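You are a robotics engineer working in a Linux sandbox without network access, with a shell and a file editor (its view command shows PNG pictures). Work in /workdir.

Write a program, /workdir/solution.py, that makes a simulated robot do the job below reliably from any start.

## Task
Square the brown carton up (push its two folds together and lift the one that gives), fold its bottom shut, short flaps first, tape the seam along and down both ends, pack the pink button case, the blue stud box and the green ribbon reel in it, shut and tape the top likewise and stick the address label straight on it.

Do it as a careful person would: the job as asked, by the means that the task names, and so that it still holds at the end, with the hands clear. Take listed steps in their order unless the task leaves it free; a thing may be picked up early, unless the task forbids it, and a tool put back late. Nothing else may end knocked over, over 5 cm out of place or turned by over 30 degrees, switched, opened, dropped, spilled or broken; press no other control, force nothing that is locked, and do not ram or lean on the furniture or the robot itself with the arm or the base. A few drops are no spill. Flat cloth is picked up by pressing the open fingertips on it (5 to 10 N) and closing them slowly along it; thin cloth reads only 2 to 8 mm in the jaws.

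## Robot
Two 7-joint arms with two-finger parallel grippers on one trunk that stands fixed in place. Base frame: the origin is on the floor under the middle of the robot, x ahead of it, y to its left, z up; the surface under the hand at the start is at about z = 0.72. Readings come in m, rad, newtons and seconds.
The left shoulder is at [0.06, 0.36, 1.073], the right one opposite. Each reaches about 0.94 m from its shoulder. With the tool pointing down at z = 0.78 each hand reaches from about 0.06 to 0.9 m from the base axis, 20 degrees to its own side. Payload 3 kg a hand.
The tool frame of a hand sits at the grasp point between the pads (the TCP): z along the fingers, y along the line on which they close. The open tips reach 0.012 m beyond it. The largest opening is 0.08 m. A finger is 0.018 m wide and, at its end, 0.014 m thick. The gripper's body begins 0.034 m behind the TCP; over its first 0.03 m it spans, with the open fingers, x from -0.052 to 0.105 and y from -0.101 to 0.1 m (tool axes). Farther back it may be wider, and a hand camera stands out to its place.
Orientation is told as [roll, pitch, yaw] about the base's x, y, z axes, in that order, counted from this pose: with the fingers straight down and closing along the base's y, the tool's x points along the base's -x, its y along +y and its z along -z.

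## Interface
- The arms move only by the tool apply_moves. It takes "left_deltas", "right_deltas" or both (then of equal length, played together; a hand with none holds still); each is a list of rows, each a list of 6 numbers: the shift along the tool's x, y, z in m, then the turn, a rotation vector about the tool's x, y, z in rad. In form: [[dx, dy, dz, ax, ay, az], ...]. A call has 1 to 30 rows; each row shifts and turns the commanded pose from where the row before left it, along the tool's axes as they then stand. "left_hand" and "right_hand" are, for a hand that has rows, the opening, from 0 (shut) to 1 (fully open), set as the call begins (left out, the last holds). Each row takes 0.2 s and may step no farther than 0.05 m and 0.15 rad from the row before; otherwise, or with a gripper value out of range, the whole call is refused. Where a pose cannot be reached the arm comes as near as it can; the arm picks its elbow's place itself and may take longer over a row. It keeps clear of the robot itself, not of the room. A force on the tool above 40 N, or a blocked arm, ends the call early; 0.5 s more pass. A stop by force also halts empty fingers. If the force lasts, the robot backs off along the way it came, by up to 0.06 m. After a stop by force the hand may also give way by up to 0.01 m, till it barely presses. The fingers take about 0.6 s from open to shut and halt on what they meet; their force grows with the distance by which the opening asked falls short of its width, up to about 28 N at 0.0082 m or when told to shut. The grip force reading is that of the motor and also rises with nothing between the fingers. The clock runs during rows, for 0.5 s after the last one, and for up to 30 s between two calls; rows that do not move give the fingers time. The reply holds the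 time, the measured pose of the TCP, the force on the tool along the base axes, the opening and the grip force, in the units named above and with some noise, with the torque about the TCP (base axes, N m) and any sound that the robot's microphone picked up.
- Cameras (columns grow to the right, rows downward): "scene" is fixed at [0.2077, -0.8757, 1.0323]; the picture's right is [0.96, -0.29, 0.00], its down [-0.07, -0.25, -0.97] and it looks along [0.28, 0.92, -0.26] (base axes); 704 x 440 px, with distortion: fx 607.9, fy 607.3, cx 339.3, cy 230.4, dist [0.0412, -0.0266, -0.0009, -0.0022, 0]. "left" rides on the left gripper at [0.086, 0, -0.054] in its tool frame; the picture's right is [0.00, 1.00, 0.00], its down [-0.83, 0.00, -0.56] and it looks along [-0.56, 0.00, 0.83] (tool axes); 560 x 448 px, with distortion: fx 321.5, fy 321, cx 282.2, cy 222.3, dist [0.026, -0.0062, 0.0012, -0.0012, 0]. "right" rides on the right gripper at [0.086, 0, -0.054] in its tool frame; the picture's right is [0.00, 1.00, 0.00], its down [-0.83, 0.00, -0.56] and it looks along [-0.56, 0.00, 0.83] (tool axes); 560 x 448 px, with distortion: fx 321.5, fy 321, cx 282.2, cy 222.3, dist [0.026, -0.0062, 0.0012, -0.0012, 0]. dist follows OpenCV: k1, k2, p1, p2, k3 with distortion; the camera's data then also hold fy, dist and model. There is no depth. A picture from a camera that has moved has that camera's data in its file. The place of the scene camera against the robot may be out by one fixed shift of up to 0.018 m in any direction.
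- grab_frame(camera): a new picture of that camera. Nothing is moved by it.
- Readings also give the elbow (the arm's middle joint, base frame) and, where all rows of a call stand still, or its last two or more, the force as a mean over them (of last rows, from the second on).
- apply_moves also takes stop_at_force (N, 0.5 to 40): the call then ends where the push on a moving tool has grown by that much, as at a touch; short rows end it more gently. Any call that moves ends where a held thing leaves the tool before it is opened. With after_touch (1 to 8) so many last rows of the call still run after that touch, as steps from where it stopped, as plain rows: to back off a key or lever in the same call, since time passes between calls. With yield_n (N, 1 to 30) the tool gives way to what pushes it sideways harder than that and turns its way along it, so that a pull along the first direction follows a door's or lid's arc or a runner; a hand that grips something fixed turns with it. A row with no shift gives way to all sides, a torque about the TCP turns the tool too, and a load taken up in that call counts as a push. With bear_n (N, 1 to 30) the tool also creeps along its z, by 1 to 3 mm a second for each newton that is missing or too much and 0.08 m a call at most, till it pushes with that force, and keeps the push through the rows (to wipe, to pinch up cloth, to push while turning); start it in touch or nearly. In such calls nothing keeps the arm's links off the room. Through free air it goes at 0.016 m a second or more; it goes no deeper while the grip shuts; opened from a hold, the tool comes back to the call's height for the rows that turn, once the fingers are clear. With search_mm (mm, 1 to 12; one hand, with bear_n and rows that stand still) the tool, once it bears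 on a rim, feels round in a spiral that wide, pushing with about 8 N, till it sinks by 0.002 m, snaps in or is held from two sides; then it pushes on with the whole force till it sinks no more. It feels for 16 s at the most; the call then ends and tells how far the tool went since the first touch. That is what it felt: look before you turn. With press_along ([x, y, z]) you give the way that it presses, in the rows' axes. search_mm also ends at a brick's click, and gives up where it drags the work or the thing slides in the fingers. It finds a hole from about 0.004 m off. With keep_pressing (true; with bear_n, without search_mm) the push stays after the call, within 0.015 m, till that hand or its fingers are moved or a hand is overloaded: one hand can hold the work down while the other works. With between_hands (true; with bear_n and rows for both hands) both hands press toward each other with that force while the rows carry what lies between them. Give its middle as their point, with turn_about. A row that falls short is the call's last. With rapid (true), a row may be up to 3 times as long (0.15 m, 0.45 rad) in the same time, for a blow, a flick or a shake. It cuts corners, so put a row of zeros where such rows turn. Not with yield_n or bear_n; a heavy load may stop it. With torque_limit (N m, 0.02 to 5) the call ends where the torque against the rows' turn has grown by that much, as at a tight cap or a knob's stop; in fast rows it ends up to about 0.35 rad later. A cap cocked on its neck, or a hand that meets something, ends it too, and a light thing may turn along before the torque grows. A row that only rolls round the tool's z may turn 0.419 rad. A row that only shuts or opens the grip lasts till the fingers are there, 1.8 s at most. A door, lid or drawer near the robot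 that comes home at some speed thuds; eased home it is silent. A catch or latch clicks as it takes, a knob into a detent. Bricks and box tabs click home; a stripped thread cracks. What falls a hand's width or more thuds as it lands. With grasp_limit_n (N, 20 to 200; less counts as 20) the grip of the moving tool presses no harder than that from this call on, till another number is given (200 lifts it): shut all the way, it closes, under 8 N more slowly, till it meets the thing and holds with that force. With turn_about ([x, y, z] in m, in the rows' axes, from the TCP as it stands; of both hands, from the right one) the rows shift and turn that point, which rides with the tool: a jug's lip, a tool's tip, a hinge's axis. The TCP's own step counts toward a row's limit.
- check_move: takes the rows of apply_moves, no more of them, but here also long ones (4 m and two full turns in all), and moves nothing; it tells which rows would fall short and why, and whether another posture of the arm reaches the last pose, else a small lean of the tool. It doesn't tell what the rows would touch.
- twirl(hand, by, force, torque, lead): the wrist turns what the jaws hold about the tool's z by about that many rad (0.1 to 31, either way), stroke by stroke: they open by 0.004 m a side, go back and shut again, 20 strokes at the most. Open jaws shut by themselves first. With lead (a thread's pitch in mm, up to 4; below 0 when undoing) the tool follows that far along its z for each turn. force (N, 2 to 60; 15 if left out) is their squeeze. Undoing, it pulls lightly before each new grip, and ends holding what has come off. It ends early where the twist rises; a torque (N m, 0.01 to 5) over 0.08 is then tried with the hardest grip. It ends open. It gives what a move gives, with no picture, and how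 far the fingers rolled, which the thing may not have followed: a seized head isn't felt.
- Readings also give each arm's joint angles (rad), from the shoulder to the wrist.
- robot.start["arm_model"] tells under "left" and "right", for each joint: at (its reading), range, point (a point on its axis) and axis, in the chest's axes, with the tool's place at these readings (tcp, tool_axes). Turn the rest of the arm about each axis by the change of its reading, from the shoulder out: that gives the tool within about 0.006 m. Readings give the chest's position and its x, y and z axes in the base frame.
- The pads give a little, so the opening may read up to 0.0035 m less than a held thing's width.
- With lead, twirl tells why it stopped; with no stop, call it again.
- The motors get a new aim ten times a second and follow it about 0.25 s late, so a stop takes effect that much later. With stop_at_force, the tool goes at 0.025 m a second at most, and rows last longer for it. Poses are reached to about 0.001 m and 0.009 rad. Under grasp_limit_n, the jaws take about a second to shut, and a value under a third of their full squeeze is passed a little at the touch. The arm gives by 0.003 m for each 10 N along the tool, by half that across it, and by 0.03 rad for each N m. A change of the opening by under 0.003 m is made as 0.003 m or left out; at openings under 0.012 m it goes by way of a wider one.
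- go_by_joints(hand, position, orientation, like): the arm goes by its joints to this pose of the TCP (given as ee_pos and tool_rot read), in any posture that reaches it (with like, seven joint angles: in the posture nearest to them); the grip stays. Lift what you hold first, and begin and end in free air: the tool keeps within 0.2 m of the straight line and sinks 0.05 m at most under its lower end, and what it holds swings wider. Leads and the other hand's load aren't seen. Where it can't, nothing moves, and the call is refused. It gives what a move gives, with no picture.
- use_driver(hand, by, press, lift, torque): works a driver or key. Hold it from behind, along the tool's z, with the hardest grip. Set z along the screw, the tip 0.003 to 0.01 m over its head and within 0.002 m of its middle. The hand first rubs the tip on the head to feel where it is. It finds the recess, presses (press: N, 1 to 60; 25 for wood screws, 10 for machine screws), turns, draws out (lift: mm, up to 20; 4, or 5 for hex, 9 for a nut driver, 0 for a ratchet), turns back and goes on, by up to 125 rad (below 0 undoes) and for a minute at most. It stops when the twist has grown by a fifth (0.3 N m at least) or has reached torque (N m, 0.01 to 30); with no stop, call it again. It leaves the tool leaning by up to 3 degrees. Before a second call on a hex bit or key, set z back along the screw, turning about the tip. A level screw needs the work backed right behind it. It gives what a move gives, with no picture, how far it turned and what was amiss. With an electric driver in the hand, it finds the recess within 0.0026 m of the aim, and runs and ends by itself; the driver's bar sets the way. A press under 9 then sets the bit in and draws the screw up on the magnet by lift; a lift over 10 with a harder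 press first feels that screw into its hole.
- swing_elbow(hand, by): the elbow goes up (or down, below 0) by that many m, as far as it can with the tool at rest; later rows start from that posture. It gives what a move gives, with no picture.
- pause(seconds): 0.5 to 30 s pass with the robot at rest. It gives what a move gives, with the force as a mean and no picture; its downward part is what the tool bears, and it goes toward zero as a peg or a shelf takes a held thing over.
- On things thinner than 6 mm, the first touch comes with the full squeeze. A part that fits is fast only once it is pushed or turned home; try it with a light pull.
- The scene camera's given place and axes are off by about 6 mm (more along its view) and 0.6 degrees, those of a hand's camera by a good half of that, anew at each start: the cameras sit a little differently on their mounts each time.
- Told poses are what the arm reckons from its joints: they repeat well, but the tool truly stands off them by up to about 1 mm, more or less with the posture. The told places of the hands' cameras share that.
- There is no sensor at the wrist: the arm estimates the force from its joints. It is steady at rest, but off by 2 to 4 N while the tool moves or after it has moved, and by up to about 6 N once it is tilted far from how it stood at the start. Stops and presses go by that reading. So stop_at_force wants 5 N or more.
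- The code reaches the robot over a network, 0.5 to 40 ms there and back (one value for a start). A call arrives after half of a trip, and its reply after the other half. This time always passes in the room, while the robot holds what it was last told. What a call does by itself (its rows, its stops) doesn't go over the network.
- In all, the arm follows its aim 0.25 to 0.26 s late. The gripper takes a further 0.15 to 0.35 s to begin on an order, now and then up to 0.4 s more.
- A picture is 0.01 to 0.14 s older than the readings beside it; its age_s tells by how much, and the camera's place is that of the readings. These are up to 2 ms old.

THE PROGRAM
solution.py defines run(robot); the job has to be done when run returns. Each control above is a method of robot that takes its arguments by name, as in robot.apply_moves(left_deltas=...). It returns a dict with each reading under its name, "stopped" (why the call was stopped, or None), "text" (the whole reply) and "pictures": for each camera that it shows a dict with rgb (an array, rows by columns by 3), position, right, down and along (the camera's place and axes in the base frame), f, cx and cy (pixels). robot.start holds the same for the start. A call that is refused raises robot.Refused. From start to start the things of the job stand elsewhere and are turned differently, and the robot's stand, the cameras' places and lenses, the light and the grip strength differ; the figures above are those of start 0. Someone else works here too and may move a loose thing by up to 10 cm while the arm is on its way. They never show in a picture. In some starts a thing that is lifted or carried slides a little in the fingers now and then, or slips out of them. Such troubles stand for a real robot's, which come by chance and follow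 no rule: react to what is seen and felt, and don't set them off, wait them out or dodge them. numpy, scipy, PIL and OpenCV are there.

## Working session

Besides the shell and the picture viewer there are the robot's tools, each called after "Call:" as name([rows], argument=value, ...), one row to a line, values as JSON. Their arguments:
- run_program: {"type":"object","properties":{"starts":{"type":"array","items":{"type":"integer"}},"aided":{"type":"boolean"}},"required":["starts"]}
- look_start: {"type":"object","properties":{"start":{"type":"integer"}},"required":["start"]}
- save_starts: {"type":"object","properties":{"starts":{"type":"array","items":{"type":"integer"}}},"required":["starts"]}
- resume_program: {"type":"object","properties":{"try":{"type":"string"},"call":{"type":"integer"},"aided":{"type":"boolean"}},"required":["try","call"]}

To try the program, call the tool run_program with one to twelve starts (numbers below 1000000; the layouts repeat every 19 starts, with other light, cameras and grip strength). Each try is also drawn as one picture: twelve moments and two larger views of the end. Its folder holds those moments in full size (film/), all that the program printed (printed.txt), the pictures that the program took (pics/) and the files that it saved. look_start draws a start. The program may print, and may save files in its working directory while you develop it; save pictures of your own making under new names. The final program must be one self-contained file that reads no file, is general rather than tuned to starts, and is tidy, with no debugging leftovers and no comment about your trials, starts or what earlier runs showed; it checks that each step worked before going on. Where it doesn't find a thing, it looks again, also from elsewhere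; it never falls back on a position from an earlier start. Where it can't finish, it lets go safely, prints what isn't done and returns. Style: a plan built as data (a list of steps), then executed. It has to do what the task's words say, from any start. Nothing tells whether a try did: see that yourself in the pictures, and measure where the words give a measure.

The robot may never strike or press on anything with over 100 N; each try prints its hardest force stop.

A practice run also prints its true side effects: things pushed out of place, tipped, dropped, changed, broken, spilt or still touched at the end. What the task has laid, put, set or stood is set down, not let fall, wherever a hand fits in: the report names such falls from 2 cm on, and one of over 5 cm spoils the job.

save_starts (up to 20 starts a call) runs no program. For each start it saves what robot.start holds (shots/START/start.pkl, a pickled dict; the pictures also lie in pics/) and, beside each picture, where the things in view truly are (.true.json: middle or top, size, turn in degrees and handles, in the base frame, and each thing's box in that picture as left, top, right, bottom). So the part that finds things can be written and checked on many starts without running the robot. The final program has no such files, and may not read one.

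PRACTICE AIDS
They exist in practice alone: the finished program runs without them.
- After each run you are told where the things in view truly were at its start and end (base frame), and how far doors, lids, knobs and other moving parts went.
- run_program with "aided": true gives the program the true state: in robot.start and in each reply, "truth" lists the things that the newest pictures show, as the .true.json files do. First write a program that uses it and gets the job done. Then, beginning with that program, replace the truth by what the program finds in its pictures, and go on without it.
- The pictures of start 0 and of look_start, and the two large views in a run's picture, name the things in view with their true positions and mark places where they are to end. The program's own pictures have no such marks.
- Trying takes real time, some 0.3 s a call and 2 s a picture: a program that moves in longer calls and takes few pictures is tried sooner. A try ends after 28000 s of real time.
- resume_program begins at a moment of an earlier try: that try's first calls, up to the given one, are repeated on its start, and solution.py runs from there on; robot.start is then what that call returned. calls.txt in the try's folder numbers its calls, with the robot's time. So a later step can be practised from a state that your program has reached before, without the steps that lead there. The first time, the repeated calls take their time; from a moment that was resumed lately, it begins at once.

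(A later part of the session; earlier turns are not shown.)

```bash
cd /workdir; cat src/y_log.py; cat src/mk.sh; cat src/sum.sh; cat src/lg.sh; cat src/off.py
```

```text
# ======================= development harness
import sys, pickle, glob, re, time, builtins, traceback, io
np.set_printoptions(precision=4, suppress=True, linewidth=160)
_LOG = open("log.txt", "w")
def print(*a):
    _LOG.write(" ".join(str(x) for x in a) + "\n"); _LOG.flush()
    if str(a[0]).startswith(("Could", "Not done", "The carton", "Traceback")): builtins.print(*a)
def fm(v, k=3): return ' '.join('%.*f' % (k, x) for x in np.ravel(v))
class Dev:
    n = 0; loud = False; reps = {}; looks = []; truths = {}; last = {}; L = None; spent = {}
_call, _move, _prepare, _travel, _picture = Rig.call, Rig.move, Rig.prepare, Rig.travel, Rig.picture
def call(self, control, **a):
    t0 = time.time()
    try: rep = _call(self, control, **a); Dev.spent[control] = Dev.spent.get(control, 0) + time.time() - t0
    except Trouble as e: print('   REFUSED', Dev.n, str(e)[18:70], a.get('hand'), a.get('like') and fm(a['like'], 2)); raise
    Dev.n += 1
    Dev.reps[Dev.n] = {k: v for k, v in self.reading.items() if k not in ('pictures', 'arm_model', 'text', 'truth')} | dict(control=control, aim=dict(self.aim))
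    if control == 'grab_frame':
        T = {t['name']: t for t in rep.get('truth', []) or []}; Dev.truths[Dev.n] = T
        for p in rep['pictures'].values(): p['truth'] = T; p['n'] = Dev.n
        for n, t in T.items():
            if 'centre' in t and 'now' not in t:
                o = Dev.last.get(n)
                if o and np.abs(vec(*t['centre']) - o['centre']).max() > 0.004 and ('carton' not in n) and n != 'rubber pad' and not any(len(l) for l in self.load.values()): print('   (%d %s %s %s -> %s %s t%s)' % (Dev.n, n, fm(o['centre']), o['yaw'], fm(t['centre']), t['yaw'], t['tilt']))
                Dev.last[n] = t
    extra = [l for l in rep['text'].split('\n') if l and 'so far' not in l and not re.match(r'(t|left_|right_|chest|left joints|right joints|truth)[^:]*: [-\[\d]', l) and not l.startswith(('stopped', 'taken', 'heard'))]
    if rep.get('stopped') and 'stop_at_force' not in a: print('   STOP', Dev.n, rep['stopped'][:200])
    if control != 'grab_frame' and extra: print('   TEXT', Dev.n, [l[:150] for l in extra])
    heard = [s for s in str(rep.get('heard', '')).replace(' ', '').split(',') if s and s != 'rip']
    if heard: print('   heard', Dev.n, heard)
    return rep
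def move(self, paths, *a, **k):
    n = max(map(len, paths.values()))
    if Dev.loud and PEEK and n > 1 and k.get('step', a[1] if len(a) > 1 else 1) < 0.015:
        for i in range(n): move(self, {h: p[min(i, len(p) - 1):][:1] for h, p in paths.items()}, *a, **k)
        return
    r = _move(self, paths, *a, **k)
    for h in paths:
        e = (self.measured(h) - self.aim[h])[:3, 3] * 1000
        if Dev.loud or np.linalg.norm(e) > 9 or np.linalg.norm(self.force(h)) > 25:
            print(f"   [{Dev.n}] {h[0]} p={fm(self.measured(h)[:3,3])} e={fm(e,1)} F={fm(self.force(h),1)} g={self.gap(h)}" + (f" q={fm(self.joints(h),2)}" if joint_margin(self.joints(h)) < 0.1 else ''))
    if Dev.loud and PEEK and k.get('step', a[1] if len(a) > 1 else 1) < 0.015:
        T = self.picture(PEEK)['truth']; w = [t['now'] if 'back' not in n else 180 - t['now'] for n, t in T.items() if n.endswith('wall')]; c = T.get('brown carton')
        print('      wall', w[:1], c and (fm(c['centre']), c['yaw'], c['tilt']), [fm(t['centre']) for n, t in T.items() if n.endswith('back wall')])
    return r
_choose = Rig.choose
def choose(self, *a, **k):
    r = _choose(self, *a, **k); Dev.room = r[0]; return r
def prepare(self, *a, **k):
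    try: return _prepare(self, *a, **k)
    finally:
        if Dev.room < 0.012 or Dev.loud: print('   room', Dev.n, '%.0f' % (1000 * Dev.room))
def travel(self, hand, route):
    _travel(self, hand, route); d = np.abs(self.joints(hand) - route[-1]).max()
    if d > 0.2: print('   travel', Dev.n, hand, len(route), 'off %.2f' % d)
Rig.call, Rig.move, Rig.prepare, Rig.travel, Rig.choose = call, move, prepare, travel, choose
_view, _recognise, _discover, _tape_shares, _place_inside, _is_gone = Eyes.view, recognise, discover, tape_shares, place_inside, is_gone
def view(self, hand):
    v = _view(self, hand); v.n = Dev.n; return v
def truth_of(name, views, guess):
    T = {}
    for v in views: T.update(Dev.truths.get(v.n, {}))
    try: return t_state(name, T, guess), T
    except Exception: return None, T
def offs(a, b, name=''):
    d = np.linalg.inv(frame_of(a)) @ frame_of(b); return fm(d[:2, 3] * 1000, 0) + ('' if name == REEL else ' %.1f' % yaw_of(d))
_find_fit = find_fit
def find_fit(*a, **k): Dev.fit = _find_fit(*a, **k); return Dev.fit
def recognise(name, views, guess, **k):
    r = _recognise(name, views, guess, **k); f = Dev.fit; s, T = truth_of(name, views, guess); kind = 'confirm' if sys._getframe(1).f_code.co_name == 'approach' else 'find'
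    Dev.looks.append((kind, name, [v.n for v in views], guess, s, f))
    if name == 'held gun' and 'red tape gun' in T: t = T['red tape gun']; print('   gun truth', t['centre'], t['yaw'], t['tilt'], 'fit', fm(carry(f.frame, (-0.1415, 0, -0.0505))))
    bad = s is not None and r[1] is not None and apart(frame_of(s), f.frame, 0 if name == REEL else 0.1) > 0.005
    if kind == 'find' and (r[1] is not None or len(Dev.rivals) < 2) or kind == 'confirm' and not same_place(name, guess, r[1]) or bad:
        print('   %s %d %s s%.2f/%.2f off %s' % (kind, Dev.n, name.split()[0], f.support, f.score, offs(guess, f.frame, name)), fm(f.angles, 0), 'NONE' if r[1] is None else '', ('ERR ' + offs(s, f.frame, name)) if bad else '')
    return r
_identify = Job.identify
def identify(self, guesses): Dev.rivals = guesses; return _identify(self, guesses)
def discover(name, views, table):
    f = _discover(name, views, table); s = None if name == 'leaflet' else truth_of(name, views, f)[0]
    if f is None or Dev.step or s is not None and apart(s, f, 0 if name == REEL else 0.1) > 0.004: print('   discover', name, None if f is None else fm(f[:2, 3]), '' if s is None or f is None else 'err ' + offs(s, f))
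    return f
def tape_shares(*a): r = _tape_shares(*a); print('   tape', Dev.n, fm(r, 2)); return r
def place_inside(*a): r = _place_inside(*a); print('   inside', Dev.n, r and fm(r)); return r
def is_gone(name, *a):
    r = _is_gone(name, *a)
    if r: print('   GONE', Dev.n, name)
    return r
Eyes.view, Job.identify = view, identify
class _P(pickle.Pickler):
    def persistent_id(self, o):
        if isinstance(o, tuple) and hasattr(o, '_fields'): return (type(o).__name__, tuple(o))
        if isinstance(o, Rig): return ('rig', ())
class _U(pickle.Unpickler):
    def persistent_load(self, i): return Dev.rig if i[0] == 'rig' else globals()[i[0]](*i[1])
def dumps(o): f = io.BytesIO(); _P(f).dump(o); return f.getvalue()
def loads(b): return _U(io.BytesIO(b)).load()
def snapshot(job, index):
    return dumps(dict(index=index, job={k: v for k, v in vars(job).items() if k not in ('rig', 'eyes', 'views')}, eyes={k: v for k, v in vars(job.eyes).items() if k != 'rig'},
                      rig={k: getattr(job.rig, k) for k in ('aim', 'load', 'obstacles')}))
def run(robot):
    job = Job(robot); Dev.rig = job.rig; states = {}; first = 0; t0 = time.time()
    if RESUME:
        here = robot.start['t']
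        for f in sorted(glob.glob('/workdir/runs/%s*/states.pkl' % RESUME)):
            old = pickle.load(open(f, 'rb'))
            for n, (t, b) in old.items():
                if abs(t - here) < 0.3 and np.abs(loads(b)['rig']['aim']['left'][:3, 3] - robot.start['left_ee_pos']).max() < 0.02:
                    s = loads(b); first = s['index']; Dev.n = n; vars(job).update(s['job']); vars(job.eyes).update(s['eyes']); vars(job.rig).update(s['rig']); states = {k: v for k, v in old.items() if k < n}
        print('resumed', Dev.n, first)
        if job.gun_rest is None: job.gun_rest = job.where['tape gun']; job.eyes.errors = pickle.load(open('/tmp/off/cal_%s.pkl' % RESUME, 'rb'))
    def logged(index, step):
        def action(job, *a):
            print('== %d @%d t=%.0f (%.0fs) %s' % (index, Dev.n, job.rig.reading['t'], time.time() - t0, step.title))
            if Dev.step != index: states[Dev.n] = (job.rig.reading['t'], snapshot(job, index)); pickle.dump(states, open('states.pkl', 'wb'))
            Dev.step = index; Dev.loud = index in LOUD
            if index >= STOP: raise SystemExit
            r = step.action(job, *a)
            if index == 0: print('   places', ' | '.join('%s %.0f' % (fm(f[:2, 3]), yaw_of(f)) for f in job.places), 'clutter', [fm(b.frame[:2, 3], 2) + ' ' + fm(b.half[:2], 2) for b in job.rig.obstacles['clutter']])
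            if SCENE: job.rig.picture('scene')
            return r
        return step._replace(action=action)
    Dev.step = None
    try:
        if 'experiment' in globals(): experiment(job)
        else: execute(job, [logged(i, s) for i, s in enumerate(PLAN)][first:])
    except SystemExit: pass
    except Exception: print(traceback.format_exc())
    finally:
        print('== end @%d t=%.0f (%.0fs) cpu %.0f' % (Dev.n, job.rig.reading['t'], time.time() - t0, time.process_time()), {k: round(v) for k, v in Dev.spent.items()})
        open('data.pkl', 'wb').write(dumps(dict(reps=Dev.reps, looks=Dev.looks, truths=Dev.truths)))
# mk.sh aided|real [RESUME='082' LOUD=(3,) STOP=9 SCENE=1]
cd /workdir/src; mode=$1; shift
{ cat [a-w]_*.py; cat x_aided.py; echo; echo "RESUME=None; LOUD=(); STOP=99; SCENE=0; PEEK=None"; for a in "$@"; do echo "$a"; done; cat y_log.py; } > ../solution.py; python3 -m py_compile ../solution.py
# sum.sh [run] : short logs
cd /workdir/runs; n=${1:-$(ls | tail -1 | cut -c1-3)}
for d in ${n}_start${2:-*}; do echo "--- $d"; python3 - $d/log.txt <<'P'
import sys,re
head=None
for l in open(sys.argv[1]):
    l=l.rstrip()
    if l.startswith('== ') and not l.startswith('== end'): head=l.split('(')[0].strip()+' '+l.split(') ')[-1][:22]; continue
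    if 'leaflet' in l or re.match(r'\s+\(\d+ ',l) or 'gun truth' in l or "['snap']" in l: continue
    m=re.match(r'\s+find \d+ (\w+) s([\d.]+)/\S+ off (\S+) (\S+) ?(\S*)',l)
    if m:
        big=max(abs(float(m[3])),abs(float(m[4])))>(30 if m[1] in('squared','stuck') else 12)
        weak=float(m[2])<0.19 and m[1] in ('flat','carton','squared','lying')
        if weak or (not big and 'ERR' not in l and 'NONE' not in l): continue
    if l.strip().startswith('tape') and min(map(float,l.split()[2:]))>0.9: continue
    if l.strip().startswith('inside') and 'None' not in l: continue
    if l.strip().startswith('places'): l=l.split('clutter')[0]
    if l.strip().startswith('room') and int(l.split()[-1])>=8: continue
    print((head+' |' if head else '   ')+l[:130].replace('   ',' ')); head=None
P
done
# lg.sh [run no] [start]: logs of the last (or given) run
cd /workdir/runs; n=${1:-$(ls | tail -1 | cut -c1-3)}
for d in ${n}_start${2:-*}; do echo "--- $d"; cut -c1-${W:-200} $d/log.txt; done
"""offline helpers: exec(open('/workdir/src/off.py').read())"""
import os, sys, builtins, pickle, glob, time
os.makedirs('/tmp/off', exist_ok=True); os.chdir('/tmp/off')
for f in sorted(glob.glob('/workdir/src/[a-w]_*.py')): exec(compile(open(f).read(), f, 'exec'))
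np.set_printoptions(precision=4, suppress=True, linewidth=160)
def fm(v, k=3): return ' '.join('%.*f' % (k, x) for x in np.ravel(v))
class Fake:
    class Refused(Exception): pass
    def __init__(s, start): s.start = start
def rig_at(run, n):
    d = glob.glob('/workdir/runs/%s*' % run)[0]
    return Rig(Fake(pickle.load(open(d + '/reps.pkl', 'rb'))[n]))
TRUTH = pickle.load(open('/workdir/src/truth19.pkl', 'rb'))
def truth_room(rig, L):
    rig.obstacles['table'] = [Box(shift(L[0] - 0.2, L[1] - 0.6, 0.62), vec(0.29, 1.01, 0.1))]
    rig.obstacles['leaflet'] = leaflet_boxes(shift(L[0] - 0.098, L[1], 0.72))
    rig.obstacles['clutter'] = [Box(shift(L[0] + x, L[1] + y, 0.72), vec(0.022, 0.022, 0.11)) for x, y in ((-0.161, -0.408), (-0.241, -0.45), (-0.161, -0.493))]
def true_frames(T):
    F = lambda n, z, a=0: place(*T[n]['centre'][:2], z, T[n]['yaw'] + a)
    out = {n: F(n, 0.72 + h[2]) for n, h in GOODS.items() if n in T}
    if 'red tape gun' in T: out['gun'] = F('red tape gun', 0.749) @ shift(0.1415, -0.0505)
    if 'address label' in T: out['label'] = F('address label', 0.795, 90)
    if 'brown carton' in T: out['flat'] = F('brown carton', 0.72, 90)
    return out
def fake_rig(st):
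    rig = rig_at('078', 520); T = TRUTH[st]
    for h in HANDS: rig.reading[h + '_joint angles'] = list(REST); rig.aim[h] = tool_pose(h, REST); rig.reading[h + '_finger_gap'] = 0.08
    rig.L = T['leaflet']['centre']; truth_room(rig, rig.L); rig.F = true_frames(T)
    rig.obstacles['gun'] = gun_boxes(rig.F['gun']); rig.obstacles['feeder'] = feeder_boxes(rig.F['label'])
    return rig
def explain(rig, motion, keep=()):
    if motion is None: return 'unreachable'
    room, goals = rig.rate(motion, keep); work = motion.work; paths = paths_of(motion.legs)
    if goals is None: return 'unreachable'
    steps = subdivide({h: p[0] for h, p in paths.items()}, paths, 0.03, 0.14); out = []; B = {}
    for h in paths:
        on = subdivide({h: paths[h][-1]}, {h: motion.onward.get(h, paths[h][-1:])}, 0.03, 0.14)[h]
        q = follow(h, goals.get(h, rig.joints(h)), steps[h] + on)[0]; b = rig.balls(h, q, rig.widest(h, motion)); n = len(b); B[h] = b[:len(steps[h]) + 1]
        for name, boxes in rig.obstacles.items():
            hi = WRIST_BALLS if name in work else ARM_BALLS + len(HAND_BALLS) if (name == 'table' and work) else b.shape[1]
            g = box_gap(b[:, BASE_BALLS:hi, None], boxes); k = np.unravel_index(g.argmin(), g.shape); out.append((g.min(), '%s:%s b%d @%d%%' % (h[0], name, k[1] + BASE_BALLS, 100 * k[0] / n)))
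        g = own_gap(b); out.append((g.min(), '%s:own @%d%%' % (h[0], 100 * g.argmin() / n)))
        mg = joint_margin(q).min(); sw = np.abs(np.diff(q, axis=0)).max(); extra = locals().get('extra', '') + (' [%s m%.2f s%.1f]' % (h[0], mg, sw) if mg < 0.1 or sw > 0.5 else '')
    if len(paths) == 2: g = ball_gap(B['left'], B['right']) - ARMS_APART; out.append((g.min(), 'arms @%d%%' % (100 * g.argmin() / len(g))))
    return '; '.join('%d %s' % (1000 * g, t) for g, t in sorted(out)[:2]) + extra
def ev(rig, boxes, motions, gun=False, **k):
    rig.obstacles['carton'] = boxes; g = rig.obstacles['gun']
    if gun: rig.load['right'] = held(GUN_BALLS, GUN_GRIP); del rig.obstacles['gun']; rig.reading['right_finger_gap'] = 0.022
    r, q, m = rig.choose(motions, **k); rig.last = (m, explain(rig, m) if getattr(rig, 'loud', 0) else '')
    rig.load['right'] = NOTHING; rig.obstacles['gun'] = g; rig.reading['right_finger_gap'] = 0.08
    return r
def sv(rig, c, f, *a, **k): return ev(rig, standing_boxes(c), f(c, *a), **k)
def ogrid(title, xs, ys, fs):
    print(title, '  cols y =', fm(ys, 2))
    for x in xs: print('  x=%.2f ' % x + ' | '.join(' '.join(('%3d' % max(-99, 1000 * r) if r > -0.9 else '  .') for r in (f(x, y) for y in ys)) for f in fs), flush=True)
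class _U(pickle.Unpickler):
    def persistent_load(self, i): return None if i[0] == 'rig' else globals()[i[0]](*i[1])
import io
def loads(b): return _U(io.BytesIO(b)).load()
def data(run): return loads(open(glob.glob('/workdir/runs/%s/data.pkl' % run)[0], 'rb').read())
def job_at(run, n):
    s = loads(pickle.load(open(glob.glob('/workdir/runs/%s/states.pkl' % run)[0], 'rb'))[n][1])
    job = Job.__new__(Job); job.rig = Rig(Fake(data(run)['reps'][n])); vars(job).update(s['job']); vars(job.rig).update(s['rig']); return job
def trace(run, a, b, hands=HANDS, frame=None):
    D = data(run)['reps']
    for n in range(a, b + 1):
        r = D[n]
        if r['control'] == 'grab_frame': continue
        for h in hands:
            aim = D[n + 1]['aim'][h] if n + 1 in D else r['aim'][h]; p = vec(*r[h + '_ee_pos'])
            print(n, r['control'][:5], 't=%.1f' % r['t'], h[0], 'p', fm(p, 4), 'e', fm((p - aim[:3, 3]) * 1000, 1), 'F', fm(r[h + '_wrist_force'], 1), 'g', r[h + '_finger_gap'], 'q', fm(r[h + '_joint angles'], 2) if joint_margin(vec(*r[h + '_joint angles'])) < 0.15 else '')
def pic_files(run):
    """call number -> picture file"""
    d = glob.glob('/workdir/runs/%s' % run)[0]; D = data(run)['reps']
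    calls = [n for n in sorted(D) if D[n]['control'] == 'grab_frame']
    files = sorted((f for f in glob.glob(d + '/pics/*.png') if not os.path.basename(f).startswith('000')), key=lambda f: int(os.path.basename(f).split('_')[0]))
    return dict(zip(calls[::-1], files[::-1]))
def mont(items, cols=3, scale=0.7, out='/tmp/m.png'):
    ims = []
    for it in items:
        label, im = it if isinstance(it, tuple) else (os.path.basename(it), cv2.imread(it))
        im = cv2.resize(im, None, fx=scale, fy=scale, interpolation=cv2.INTER_AREA if scale < 1 else cv2.INTER_CUBIC); cv2.putText(im, str(label), (4, 14), 0, 0.5, (0, 255, 255), 1); ims.append(im)
    h, w = max(i.shape[0] for i in ims), max(i.shape[1] for i in ims); M = np.zeros((h * math.ceil(len(ims) / cols), w * cols, 3), np.uint8)
    for k, im in enumerate(ims): M[k // cols * h:k // cols * h + im.shape[0], k % cols * w:k % cols * w + im.shape[1]] = im
    cv2.imwrite(out, M)
def show(run, calls, **k):
    P = pic_files(run); mont([(n, cv2.imread(P[n])) for n in calls if n in P], **k)
import json
def load_pic(f):
    c = json.load(open(f[:-3] + 'json')); c['rgb'] = cv2.imread(f)[..., ::-1].copy(); c['file'] = f; c['hand'] = f[:-4].split('_')[-1]; return c
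def survey_pics(st):
    d = glob.glob('/workdir/runs/07[01]_start%d' % st)[0]
    return [load_pic(f) for f in sorted(glob.glob(d + '/pics/*.png')) if not os.path.basename(f).startswith('000')]
def view_of(p, rep=None, errors=None):
    h = p['hand']; cam = pose(p['position'], vec(p['right'], p['down'], p['along']).T); tool = cam @ np.linalg.inv(CAMERA_MOUNT)
    f = finger_cover(rep[h + '_finger_gap'] if rep else 0.08); balls = np.c_[carry(tool, f[:, :3]), f[:, 3]]
    if rep: o = OTHER[h]; balls = np.vstack([balls, arm_balls(o, vec(*rep[o + '_joint angles']), finger_balls(rep[o + '_finger_gap']))[0, FOREARM_BALLS:]])
    v = View(p, h, balls)
    if errors: v.frame = v.frame @ errors[h]
    return v
class Run:
    def __init__(s, name):
        s.name = name; s.D = data(name); s.P = pic_files(name); f = '/tmp/off/cal_%s.pkl' % name
        if not os.path.exists(f): pickle.dump(mount_errors([view_of(load_pic(s.P[n]), s.D['reps'][n]) for n in sorted(s.P)[:6]]), open(f, 'wb'))
        s.errors = pickle.load(open(f, 'rb'))
    def views(s, calls): return [view_of(load_pic(s.P[n]), s.D['reps'][n], s.errors) for n in calls]
def overlay(view, wire, frame, angles, k=2, crop=None, gain=1.4):
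    im = cv2.resize(np.uint8(np.clip(view.rgb[..., ::-1] * (gain * 0.6 + 0.4 * view.clear[..., None] * gain), 0, 255)), None, fx=k, fy=k, interpolation=cv2.INTER_CUBIC)
    p, a, seen = wire.visible(frame, angles, [view]); px = view.project(p[seen[0]])[0]
    for q in px:
        if abs(q) < 3000: cv2.circle(im, (int(((q.real + .5) * k - .5) * 8), int(((q.imag + .5) * k - .5) * 8)), 8, (255, 255, 0), -1, cv2.LINE_AA, 3)
    if crop:
        c = ((px.real.max() + px.real.min()) / 2 * k, (px.imag.max() + px.imag.min()) / 2 * k); im = cv2.getRectSubPix(im, (crop, crop), (float(round(c[0])) + .5, float(round(c[1])) + .5))
    return im
def surveyed(run, k=0):
    """a Job after the survey of a run, without the places"""
    f = '/tmp/off/sv_%s_%d.pkl' % (run, k); D = data(run); P = pic_files(run); calls = sorted(P)[9 * k:9 * k + 9]
    job = Job(Fake(D['reps'][calls[-1]]))
    if not os.path.exists(f):
        job.eyes.sweep = lambda **_: [view_of(load_pic(P[n]), D['reps'][n]) for n in calls]
        found = job.eyes.survey(0); pickle.dump((found, {n: [tuple(b) for b in bs] for n, bs in job.rig.obstacles.items()}, job.eyes.table), open(f, 'wb'))
    found, obs, job.eyes.table = pickle.load(open(f, 'rb')); job.rig.obstacles = {n: [Box(*b) for b in bs] for n, bs in obs.items()}
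    for n, s in found.items(): job.note(n, s)
    for h in HANDS: job.rig.reading[h + '_joint angles'] = list(REST); job.rig.aim[h] = tool_pose(h, REST)
    return job
def layout_job(st):
    """a Job after a survey from the pictures of 070/071, with true cones"""
    f = '/tmp/off/lay_%d.pkl' % st
    if not os.path.exists(f):
        P = survey_pics(st); V = [view_of(P[k]) for k in (0, 1, 2, 4, 5, 6)]; E = pickle.load(open('/tmp/off/cal_s%d.pkl' % st, 'rb'))
        for v in V: v.frame = v.frame @ E[v.hand]
        t = table_corner(V); pickle.dump((t, {n: discover(n, V, t) for n in SIGNS}), open(f, 'wb'))
    table, found = pickle.load(open(f, 'rb')); rig = fake_rig(st); job = Job(rig.robot); job.rig = job.eyes.rig = rig; job.eyes.table = table
    rig.obstacles.update(table=table_boxes(table), wall=wall_boxes(table), leaflet=leaflet_boxes(found.pop('leaflet')))
    rig.obstacles['clutter'] += [Box(shift(rig.L[0] + x, rig.L[1] + y, 0.72), vec(0.025, 0.025, 0.012)) for x, y in ((-0.331, -0.412), (-0.326, -0.5), (-0.406, -0.46))]
    for n, s in found.items(): job.note(n, s)
    return job
```

```bash
cd /workdir; python3 /tmp/tp.py; grep -n "^== \(7\|8\|9\|10\) " runs/094_start{19,41,45,21,43}/log.txt | head -60
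```

```text
094_start19 est-true -0.2 0.5 0.4 shear 88.2 grip 0.2 0.0 -0.5 -0.0 -0.2 0.0 gunerr -0.5 0.2 -1.9 F 20.9
   203 roller -1.8 131.2 -41.9 F 1.1 0.5 -2.0 e -0.3 -0.1 0.2 LF 12 0 
   204 roller -2.1 119.8 -42.3 F 0.2 4.5 -4.2 e -0.3 1.1 0.9 LF 12 0 
   206 roller -1.3 82.4 10.9 F 1.9 1.9 3.7 e -0.6 0.5 2.1 LF 11 2 
   207 roller -0.9 80.0 11.0 F 0.3 1.9 2.8 e 0.2 0.5 1.9 LF 11 2 
   213 roller -1.0 51.1 10.7 F 1.0 2.9 5.6 e -0.8 0.3 2.3 LF 2 2 
   214 roller -0.3 -25.3 9.7 F -0.1 0.5 2.0 e -0.5 0.4 1.3 LF 2 4 
   215 roller 0.6 -87.7 9.8 F 0.6 2.4 -0.2 e -0.4 0.5 0.7 LF 1 4 
   221 roller 0.1 -119.3 -43.7 F 0.6 -1.4 -3.2 e -1.1 -0.5 -0.2 LF 15 4 
   222 roller -0.7 -118.6 -42.9 F 0.6 -2.6 -4.2 e -1.3 -0.4 -0.3 LF 14 4 
   223 roller -0.4 -120.0 -43.0 F 1.4 -5.7 -2.1 e -1.6 -0.8 0.1 LF 14 0 snap
   carton moved -1.8 -0.2 0.5
094_start41 est-true 0.5 0.7 0.5 shear 88.9 grip -1.0 0.0 -0.0 0.0 -0.1 -0.0 gunerr -0.4 0.7 0.6 F 21.3
   202 roller -1.1 131.5 -42.2 F 3.6 0.1 -2.7 e 0.1 -0.0 -0.1 LF 10 0 
   203 roller -0.9 119.2 -42.7 F 3.8 4.4 -2.2 e -0.1 0.9 0.3 LF 10 0 
   205 roller -0.6 81.8 12.0 F 3.2 1.1 6.9 e -0.2 -0.1 3.2 LF 10 2 
   206 roller -0.4 79.8 11.9 F 2.7 0.7 6.4 e 0.5 -0.1 2.8 LF 10 2 
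   211 roller 0.1 51.0 10.9 F 3.1 2.0 7.9 e 0.5 0.4 2.6 LF 1 2 
   212 roller 0.9 -25.4 9.9 F 2.4 1.9 3.9 e 0.4 0.2 1.6 LF 0 4 
   213 roller 1.5 -88.4 9.6 F 2.7 1.2 4.8 e -0.3 0.0 0.8 LF 0 3 
   219 roller 1.9 -119.9 -43.1 F 1.4 -0.1 -1.9 e 0.1 -1.1 0.6 LF 9 1 
   220 roller 1.5 -118.9 -42.1 F 2.8 -1.7 -3.0 e 0.0 -0.5 0.7 LF 8 1 
   221 roller 1.5 -119.0 -41.4 F 2.0 -3.6 -1.8 e -0.3 -1.1 1.1 LF 8 0 snap
   carton moved -2.0 -0.3 0.5
094_start45 est-true 0.4 -0.5 0.4 shear 88.5 grip -1.2 0.0 0.1 -0.0 -0.0 0.0 gunerr 0.5 0.1 -0.6 F 25.6
   206 roller 0.9 130.0 -42.1 F 2.4 -0.3 -0.5 e 0.9 -0.0 -0.1 LF 7 0 
   207 roller 0.8 119.5 -42.3 F 2.0 4.5 0.3 e 0.5 1.6 0.9 LF 7 1 
   209 roller 1.0 81.3 10.9 F 1.3 2.4 6.3 e 0.6 0.6 2.0 LF 6 4 
   210 roller 1.1 79.3 10.9 F 1.6 0.0 2.9 e -0.2 0.3 1.9 LF 7 4 
   216 roller 0.6 49.6 10.8 F 2.1 2.8 4.9 e 0.3 0.5 2.7 LF -0 2 
   217 roller 2.2 -25.6 10.8 F 1.6 1.3 3.9 e 0.8 1.0 2.3 LF -2 4 
   218 roller 1.5 -88.9 10.6 F 4.1 3.4 0.0 e 0.6 0.6 1.7 LF -2 4 
   224 roller 1.7 -120.4 -42.8 F 2.3 -2.2 -0.8 e 0.1 -0.5 0.7 LF 11 4 
   225 roller 1.6 -119.8 -42.2 F 2.5 -0.6 -1.5 e 0.2 -0.5 0.5 LF 11 4 
   226 roller 2.2 -121.0 -41.8 F 2.2 -4.6 -0.2 e 0.4 -0.4 1.5 LF 10 0 snap
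   carton moved -1.9 0.1 0.6
092_start25 est-true -0.5 -0.1 0.3 shear 88.8 grip -0.8 0.0 -1.2 0.0 -0.2 -0.0 gunerr -1.5 0.8 -0.5 F 34.3
   216 roller -2.8 130.6 -41.5 F 0.1 -0.8 -6.5 e -1.1 0.2 0.5 LF 11 0 
   217 roller -1.1 119.5 -42.7 F -0.1 4.2 -6.9 e -0.1 1.4 0.5 LF 10 1 
   219 roller -1.8 81.2 11.4 F -1.0 0.7 2.0 e -0.1 0.5 2.6 LF 9 4 
   220 roller -1.4 80.1 11.3 F 0.2 -1.0 1.2 e -0.5 0.0 2.3 LF 9 4 
   226 roller -1.1 50.9 11.2 F 0.6 0.2 5.2 e -0.2 -0.3 2.4 LF -0 2 
   227 roller -0.4 -25.4 10.9 F -0.3 -0.2 1.8 e -0.7 -0.2 1.7 LF -0 4 
   228 roller -0.1 -87.7 11.1 F 0.1 -0.2 -0.7 e -0.6 0.3 1.3 LF -1 4 
   234 roller -0.4 -120.7 -43.9 F 0.4 -5.3 -5.4 e -1.4 -0.9 -0.0 LF 10 2 
   235 roller -0.2 -120.9 -43.8 F 0.5 -5.6 -6.1 e -1.4 -1.2 -0.6 LF 10 2 
   236 roller -0.2 -121.8 -43.3 F 0.0 -6.7 -4.4 e -1.2 -1.4 0.1 LF 10 0 snap
   carton moved -3.7 -0.6 1.2
094_start39 est-true -0.9 0.1 0.4 shear 88.9 grip -0.9 0.0 -0.8 -0.0 -0.2 0.0 gunerr -1.2 -0.1 0.3 F 41.2
   223 roller -3.6 130.8 -42.4 F -1.9 -0.0 -4.8 e -1.0 0.1 -0.4 LF 10 0 
   224 roller -2.9 119.9 -42.8 F -1.0 5.4 -6.7 e -0.5 1.3 0.4 LF 10 1 
   226 roller -2.5 81.3 11.5 F -1.6 2.0 3.1 e -0.7 0.3 2.7 LF 10 4 
   227 roller -2.6 80.2 11.5 F -1.0 1.7 2.4 e -0.9 -0.0 2.5 LF 10 4 
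   234 roller -2.4 50.5 11.3 F -0.2 2.5 5.4 e -0.6 0.1 2.9 LF 0 2 
   235 roller -1.3 -24.4 11.0 F -1.9 1.7 2.8 e -0.8 0.5 1.7 LF -0 4 
   236 roller -0.4 -88.1 11.0 F -1.2 1.4 0.2 e -0.4 0.1 1.5 LF 0 4 
   242 roller -0.1 -121.3 -43.2 F -0.5 -2.6 -4.4 e -0.5 -1.7 0.6 LF 10 1 
   243 roller -0.9 -121.0 -43.3 F -1.5 -4.5 -5.3 e -1.2 -1.0 0.1 LF 10 1 
   244 roller -0.2 -121.7 -42.9 F -1.5 -6.2 -4.9 e -0.9 -0.9 0.8 LF 9 0 snap
   carton moved -1.7 -0.2 0.9
runs/094_start19/log.txt:25:== 7 @170 t=344 (730s) take the tape gun
runs/094_start19/log.txt:27:== 8 @183 t=370 (762s) tape the bottom
runs/094_start19/log.txt:31:== 9 @226 t=466 (989s) put the tape gun back
runs/094_start19/log.txt:34:== 10 @240 t=490 (1034s) check the bottom tape
runs/094_start19/log.txt:38:== 7 @252 t=504 (1054s) take the tape gun
runs/094_start19/log.txt:41:== 8 @271 t=534 (1099s) tape the bottom
runs/094_start19/log.txt:45:== 9 @313 t=629 (1296s) put the tape gun back
runs/094_start19/log.txt:52:== 10 @338 t=672 (1366s) check the bottom tape
runs/094_start19/log.txt:56:== 7 @349 t=685 (1389s) take the tape gun
runs/094_start19/log.txt:60:== 8 @369 t=715 (1434s) tape the bottom
runs/094_start19/log.txt:64:== 9 @412 t=810 (1611s) put the tape gun back
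runs/094_start19/log.txt:70:== 10 @437 t=850 (1681s) check the bottom tape
runs/094_start19/log.txt:74:== 7 @448 t=864 (1711s) take the tape gun
runs/094_start19/log.txt:77:== 8 @469 t=898 (1783s) tape the bottom
runs/094_start19/log.txt:81:== 9 @510 t=989 (1972s) put the tape gun back
runs/094_start19/log.txt:87:== 10 @536 t=1029 (2028s) check the bottom tape
runs/094_start41/log.txt:19:== 7 @168 t=336 (676s) take the tape gun
runs/094_start41/log.txt:21:== 8 @181 t=362 (712s) tape the bottom
runs/094_start41/log.txt:25:== 9 @224 t=464 (945s) put the tape gun back
runs/094_start41/log.txt:28:== 10 @237 t=485 (984s) check the bottom tape
runs/094_start41/log.txt:32:== 7 @247 t=499 (1005s) take the tape gun
runs/094_start41/log.txt:35:== 8 @264 t=526 (1046s) tape the bottom
runs/094_start41/log.txt:39:== 9 @306 t=619 (1233s) put the tape gun back
runs/094_start41/log.txt:45:== 10 @330 t=657 (1298s) check the bottom tape
runs/094_start41/log.txt:49:== 7 @340 t=669 (1317s) take the tape gun
runs/094_start41/log.txt:52:== 8 @359 t=700 (1360s) tape the bottom
runs/094_start41/log.txt:56:== 9 @402 t=799 (1561s) put the tape gun back
runs/094_start41/log.txt:62:== 10 @429 t=843 (1637s) check the bottom tape
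runs/094_start41/log.txt:66:== 7 @439 t=855 (1656s) take the tape gun
runs/094_start41/log.txt:69:== 8 @458 t=886 (1716s) tape the bottom
runs/094_start41/log.txt:73:== 9 @503 t=987 (1958s) put the tape gun back
runs/094_start41/log.txt:79:== 10 @529 t=1030 (2021s) check the bottom tape
runs/094_start45/log.txt:24:== 7 @171 t=359 (698s) take the tape gun
runs/094_start45/log.txt:26:== 8 @184 t=384 (728s) tape the bottom
runs/094_start45/log.txt:30:== 9 @229 t=489 (969s) put the tape gun back
runs/094_start45/log.txt:33:== 10 @242 t=511 (1002s) check the bottom tape
runs/094_start45/log.txt:37:== 7 @253 t=527 (1023s) take the tape gun
runs/094_start45/log.txt:40:== 8 @272 t=555 (1070s) tape the bottom
runs/094_start45/log.txt:48:== 7 @292 t=597 (1144s) take the tape gun
runs/094_start45/log.txt:52:== 7 @310 t=632 (1209s) take the tape gun
runs/094_start45/log.txt:56:== 8 @330 t=665 (1254s) tape the bottom
runs/094_start45/log.txt:60:== 9 @379 t=783 (1488s) put the tape gun back
runs/094_start45/log.txt:66:== 10 @406 t=830 (1555s) check the bottom tape
runs/094_start45/log.txt:70:== 7 @418 t=848 (1580s) take the tape gun
runs/094_start45/log.txt:73:== 8 @437 t=878 (1625s) tape the bottom
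runs/094_start45/log.txt:77:== 9 @486 t=1002 (1920s) put the tape gun back
runs/094_start45/log.txt:83:== 10 @513 t=1047 (1980s) check the bottom tape
runs/094_start45/log.txt:87:== 7 @525 t=1064 (2001s) take the tape gun
runs/094_start45/log.txt:90:== 8 @544 t=1094 (2049s) tape the bottom
runs/094_start45/log.txt:94:== 9 @589 t=1204 (2253s) put the tape gun back
runs/094_start45/log.txt:100:== 10 @616 t=1247 (2317s) check the bottom tape
runs/094_start21/log.txt:29:== 7 @256 t=527 (998s) take the tape gun
runs/094_start21/log.txt:31:== 8 @269 t=556 (1032s) tape the bottom
runs/094_start21/log.txt:35:== 9 @310 t=651 (1217s) put the tape gun back
runs/094_start21/log.txt:38:== 10 @324 t=678 (1260s) check the bottom tape
runs/094_start21/log.txt:42:== 7 @335 t=693 (1281s) take the tape gun
runs/094_start21/log.txt:45:== 8 @354 t=722 (1329s) tape the bottom
runs/094_start21/log.txt:49:== 9 @395 t=816 (1518s) put the tape gun back
runs/094_start21/log.txt:58:== 10 @447 t=910 (1696s) check the bottom tape
runs/094_start21/log.txt:62:== 7 @457 t=951 (1762s) take the tape gun
```

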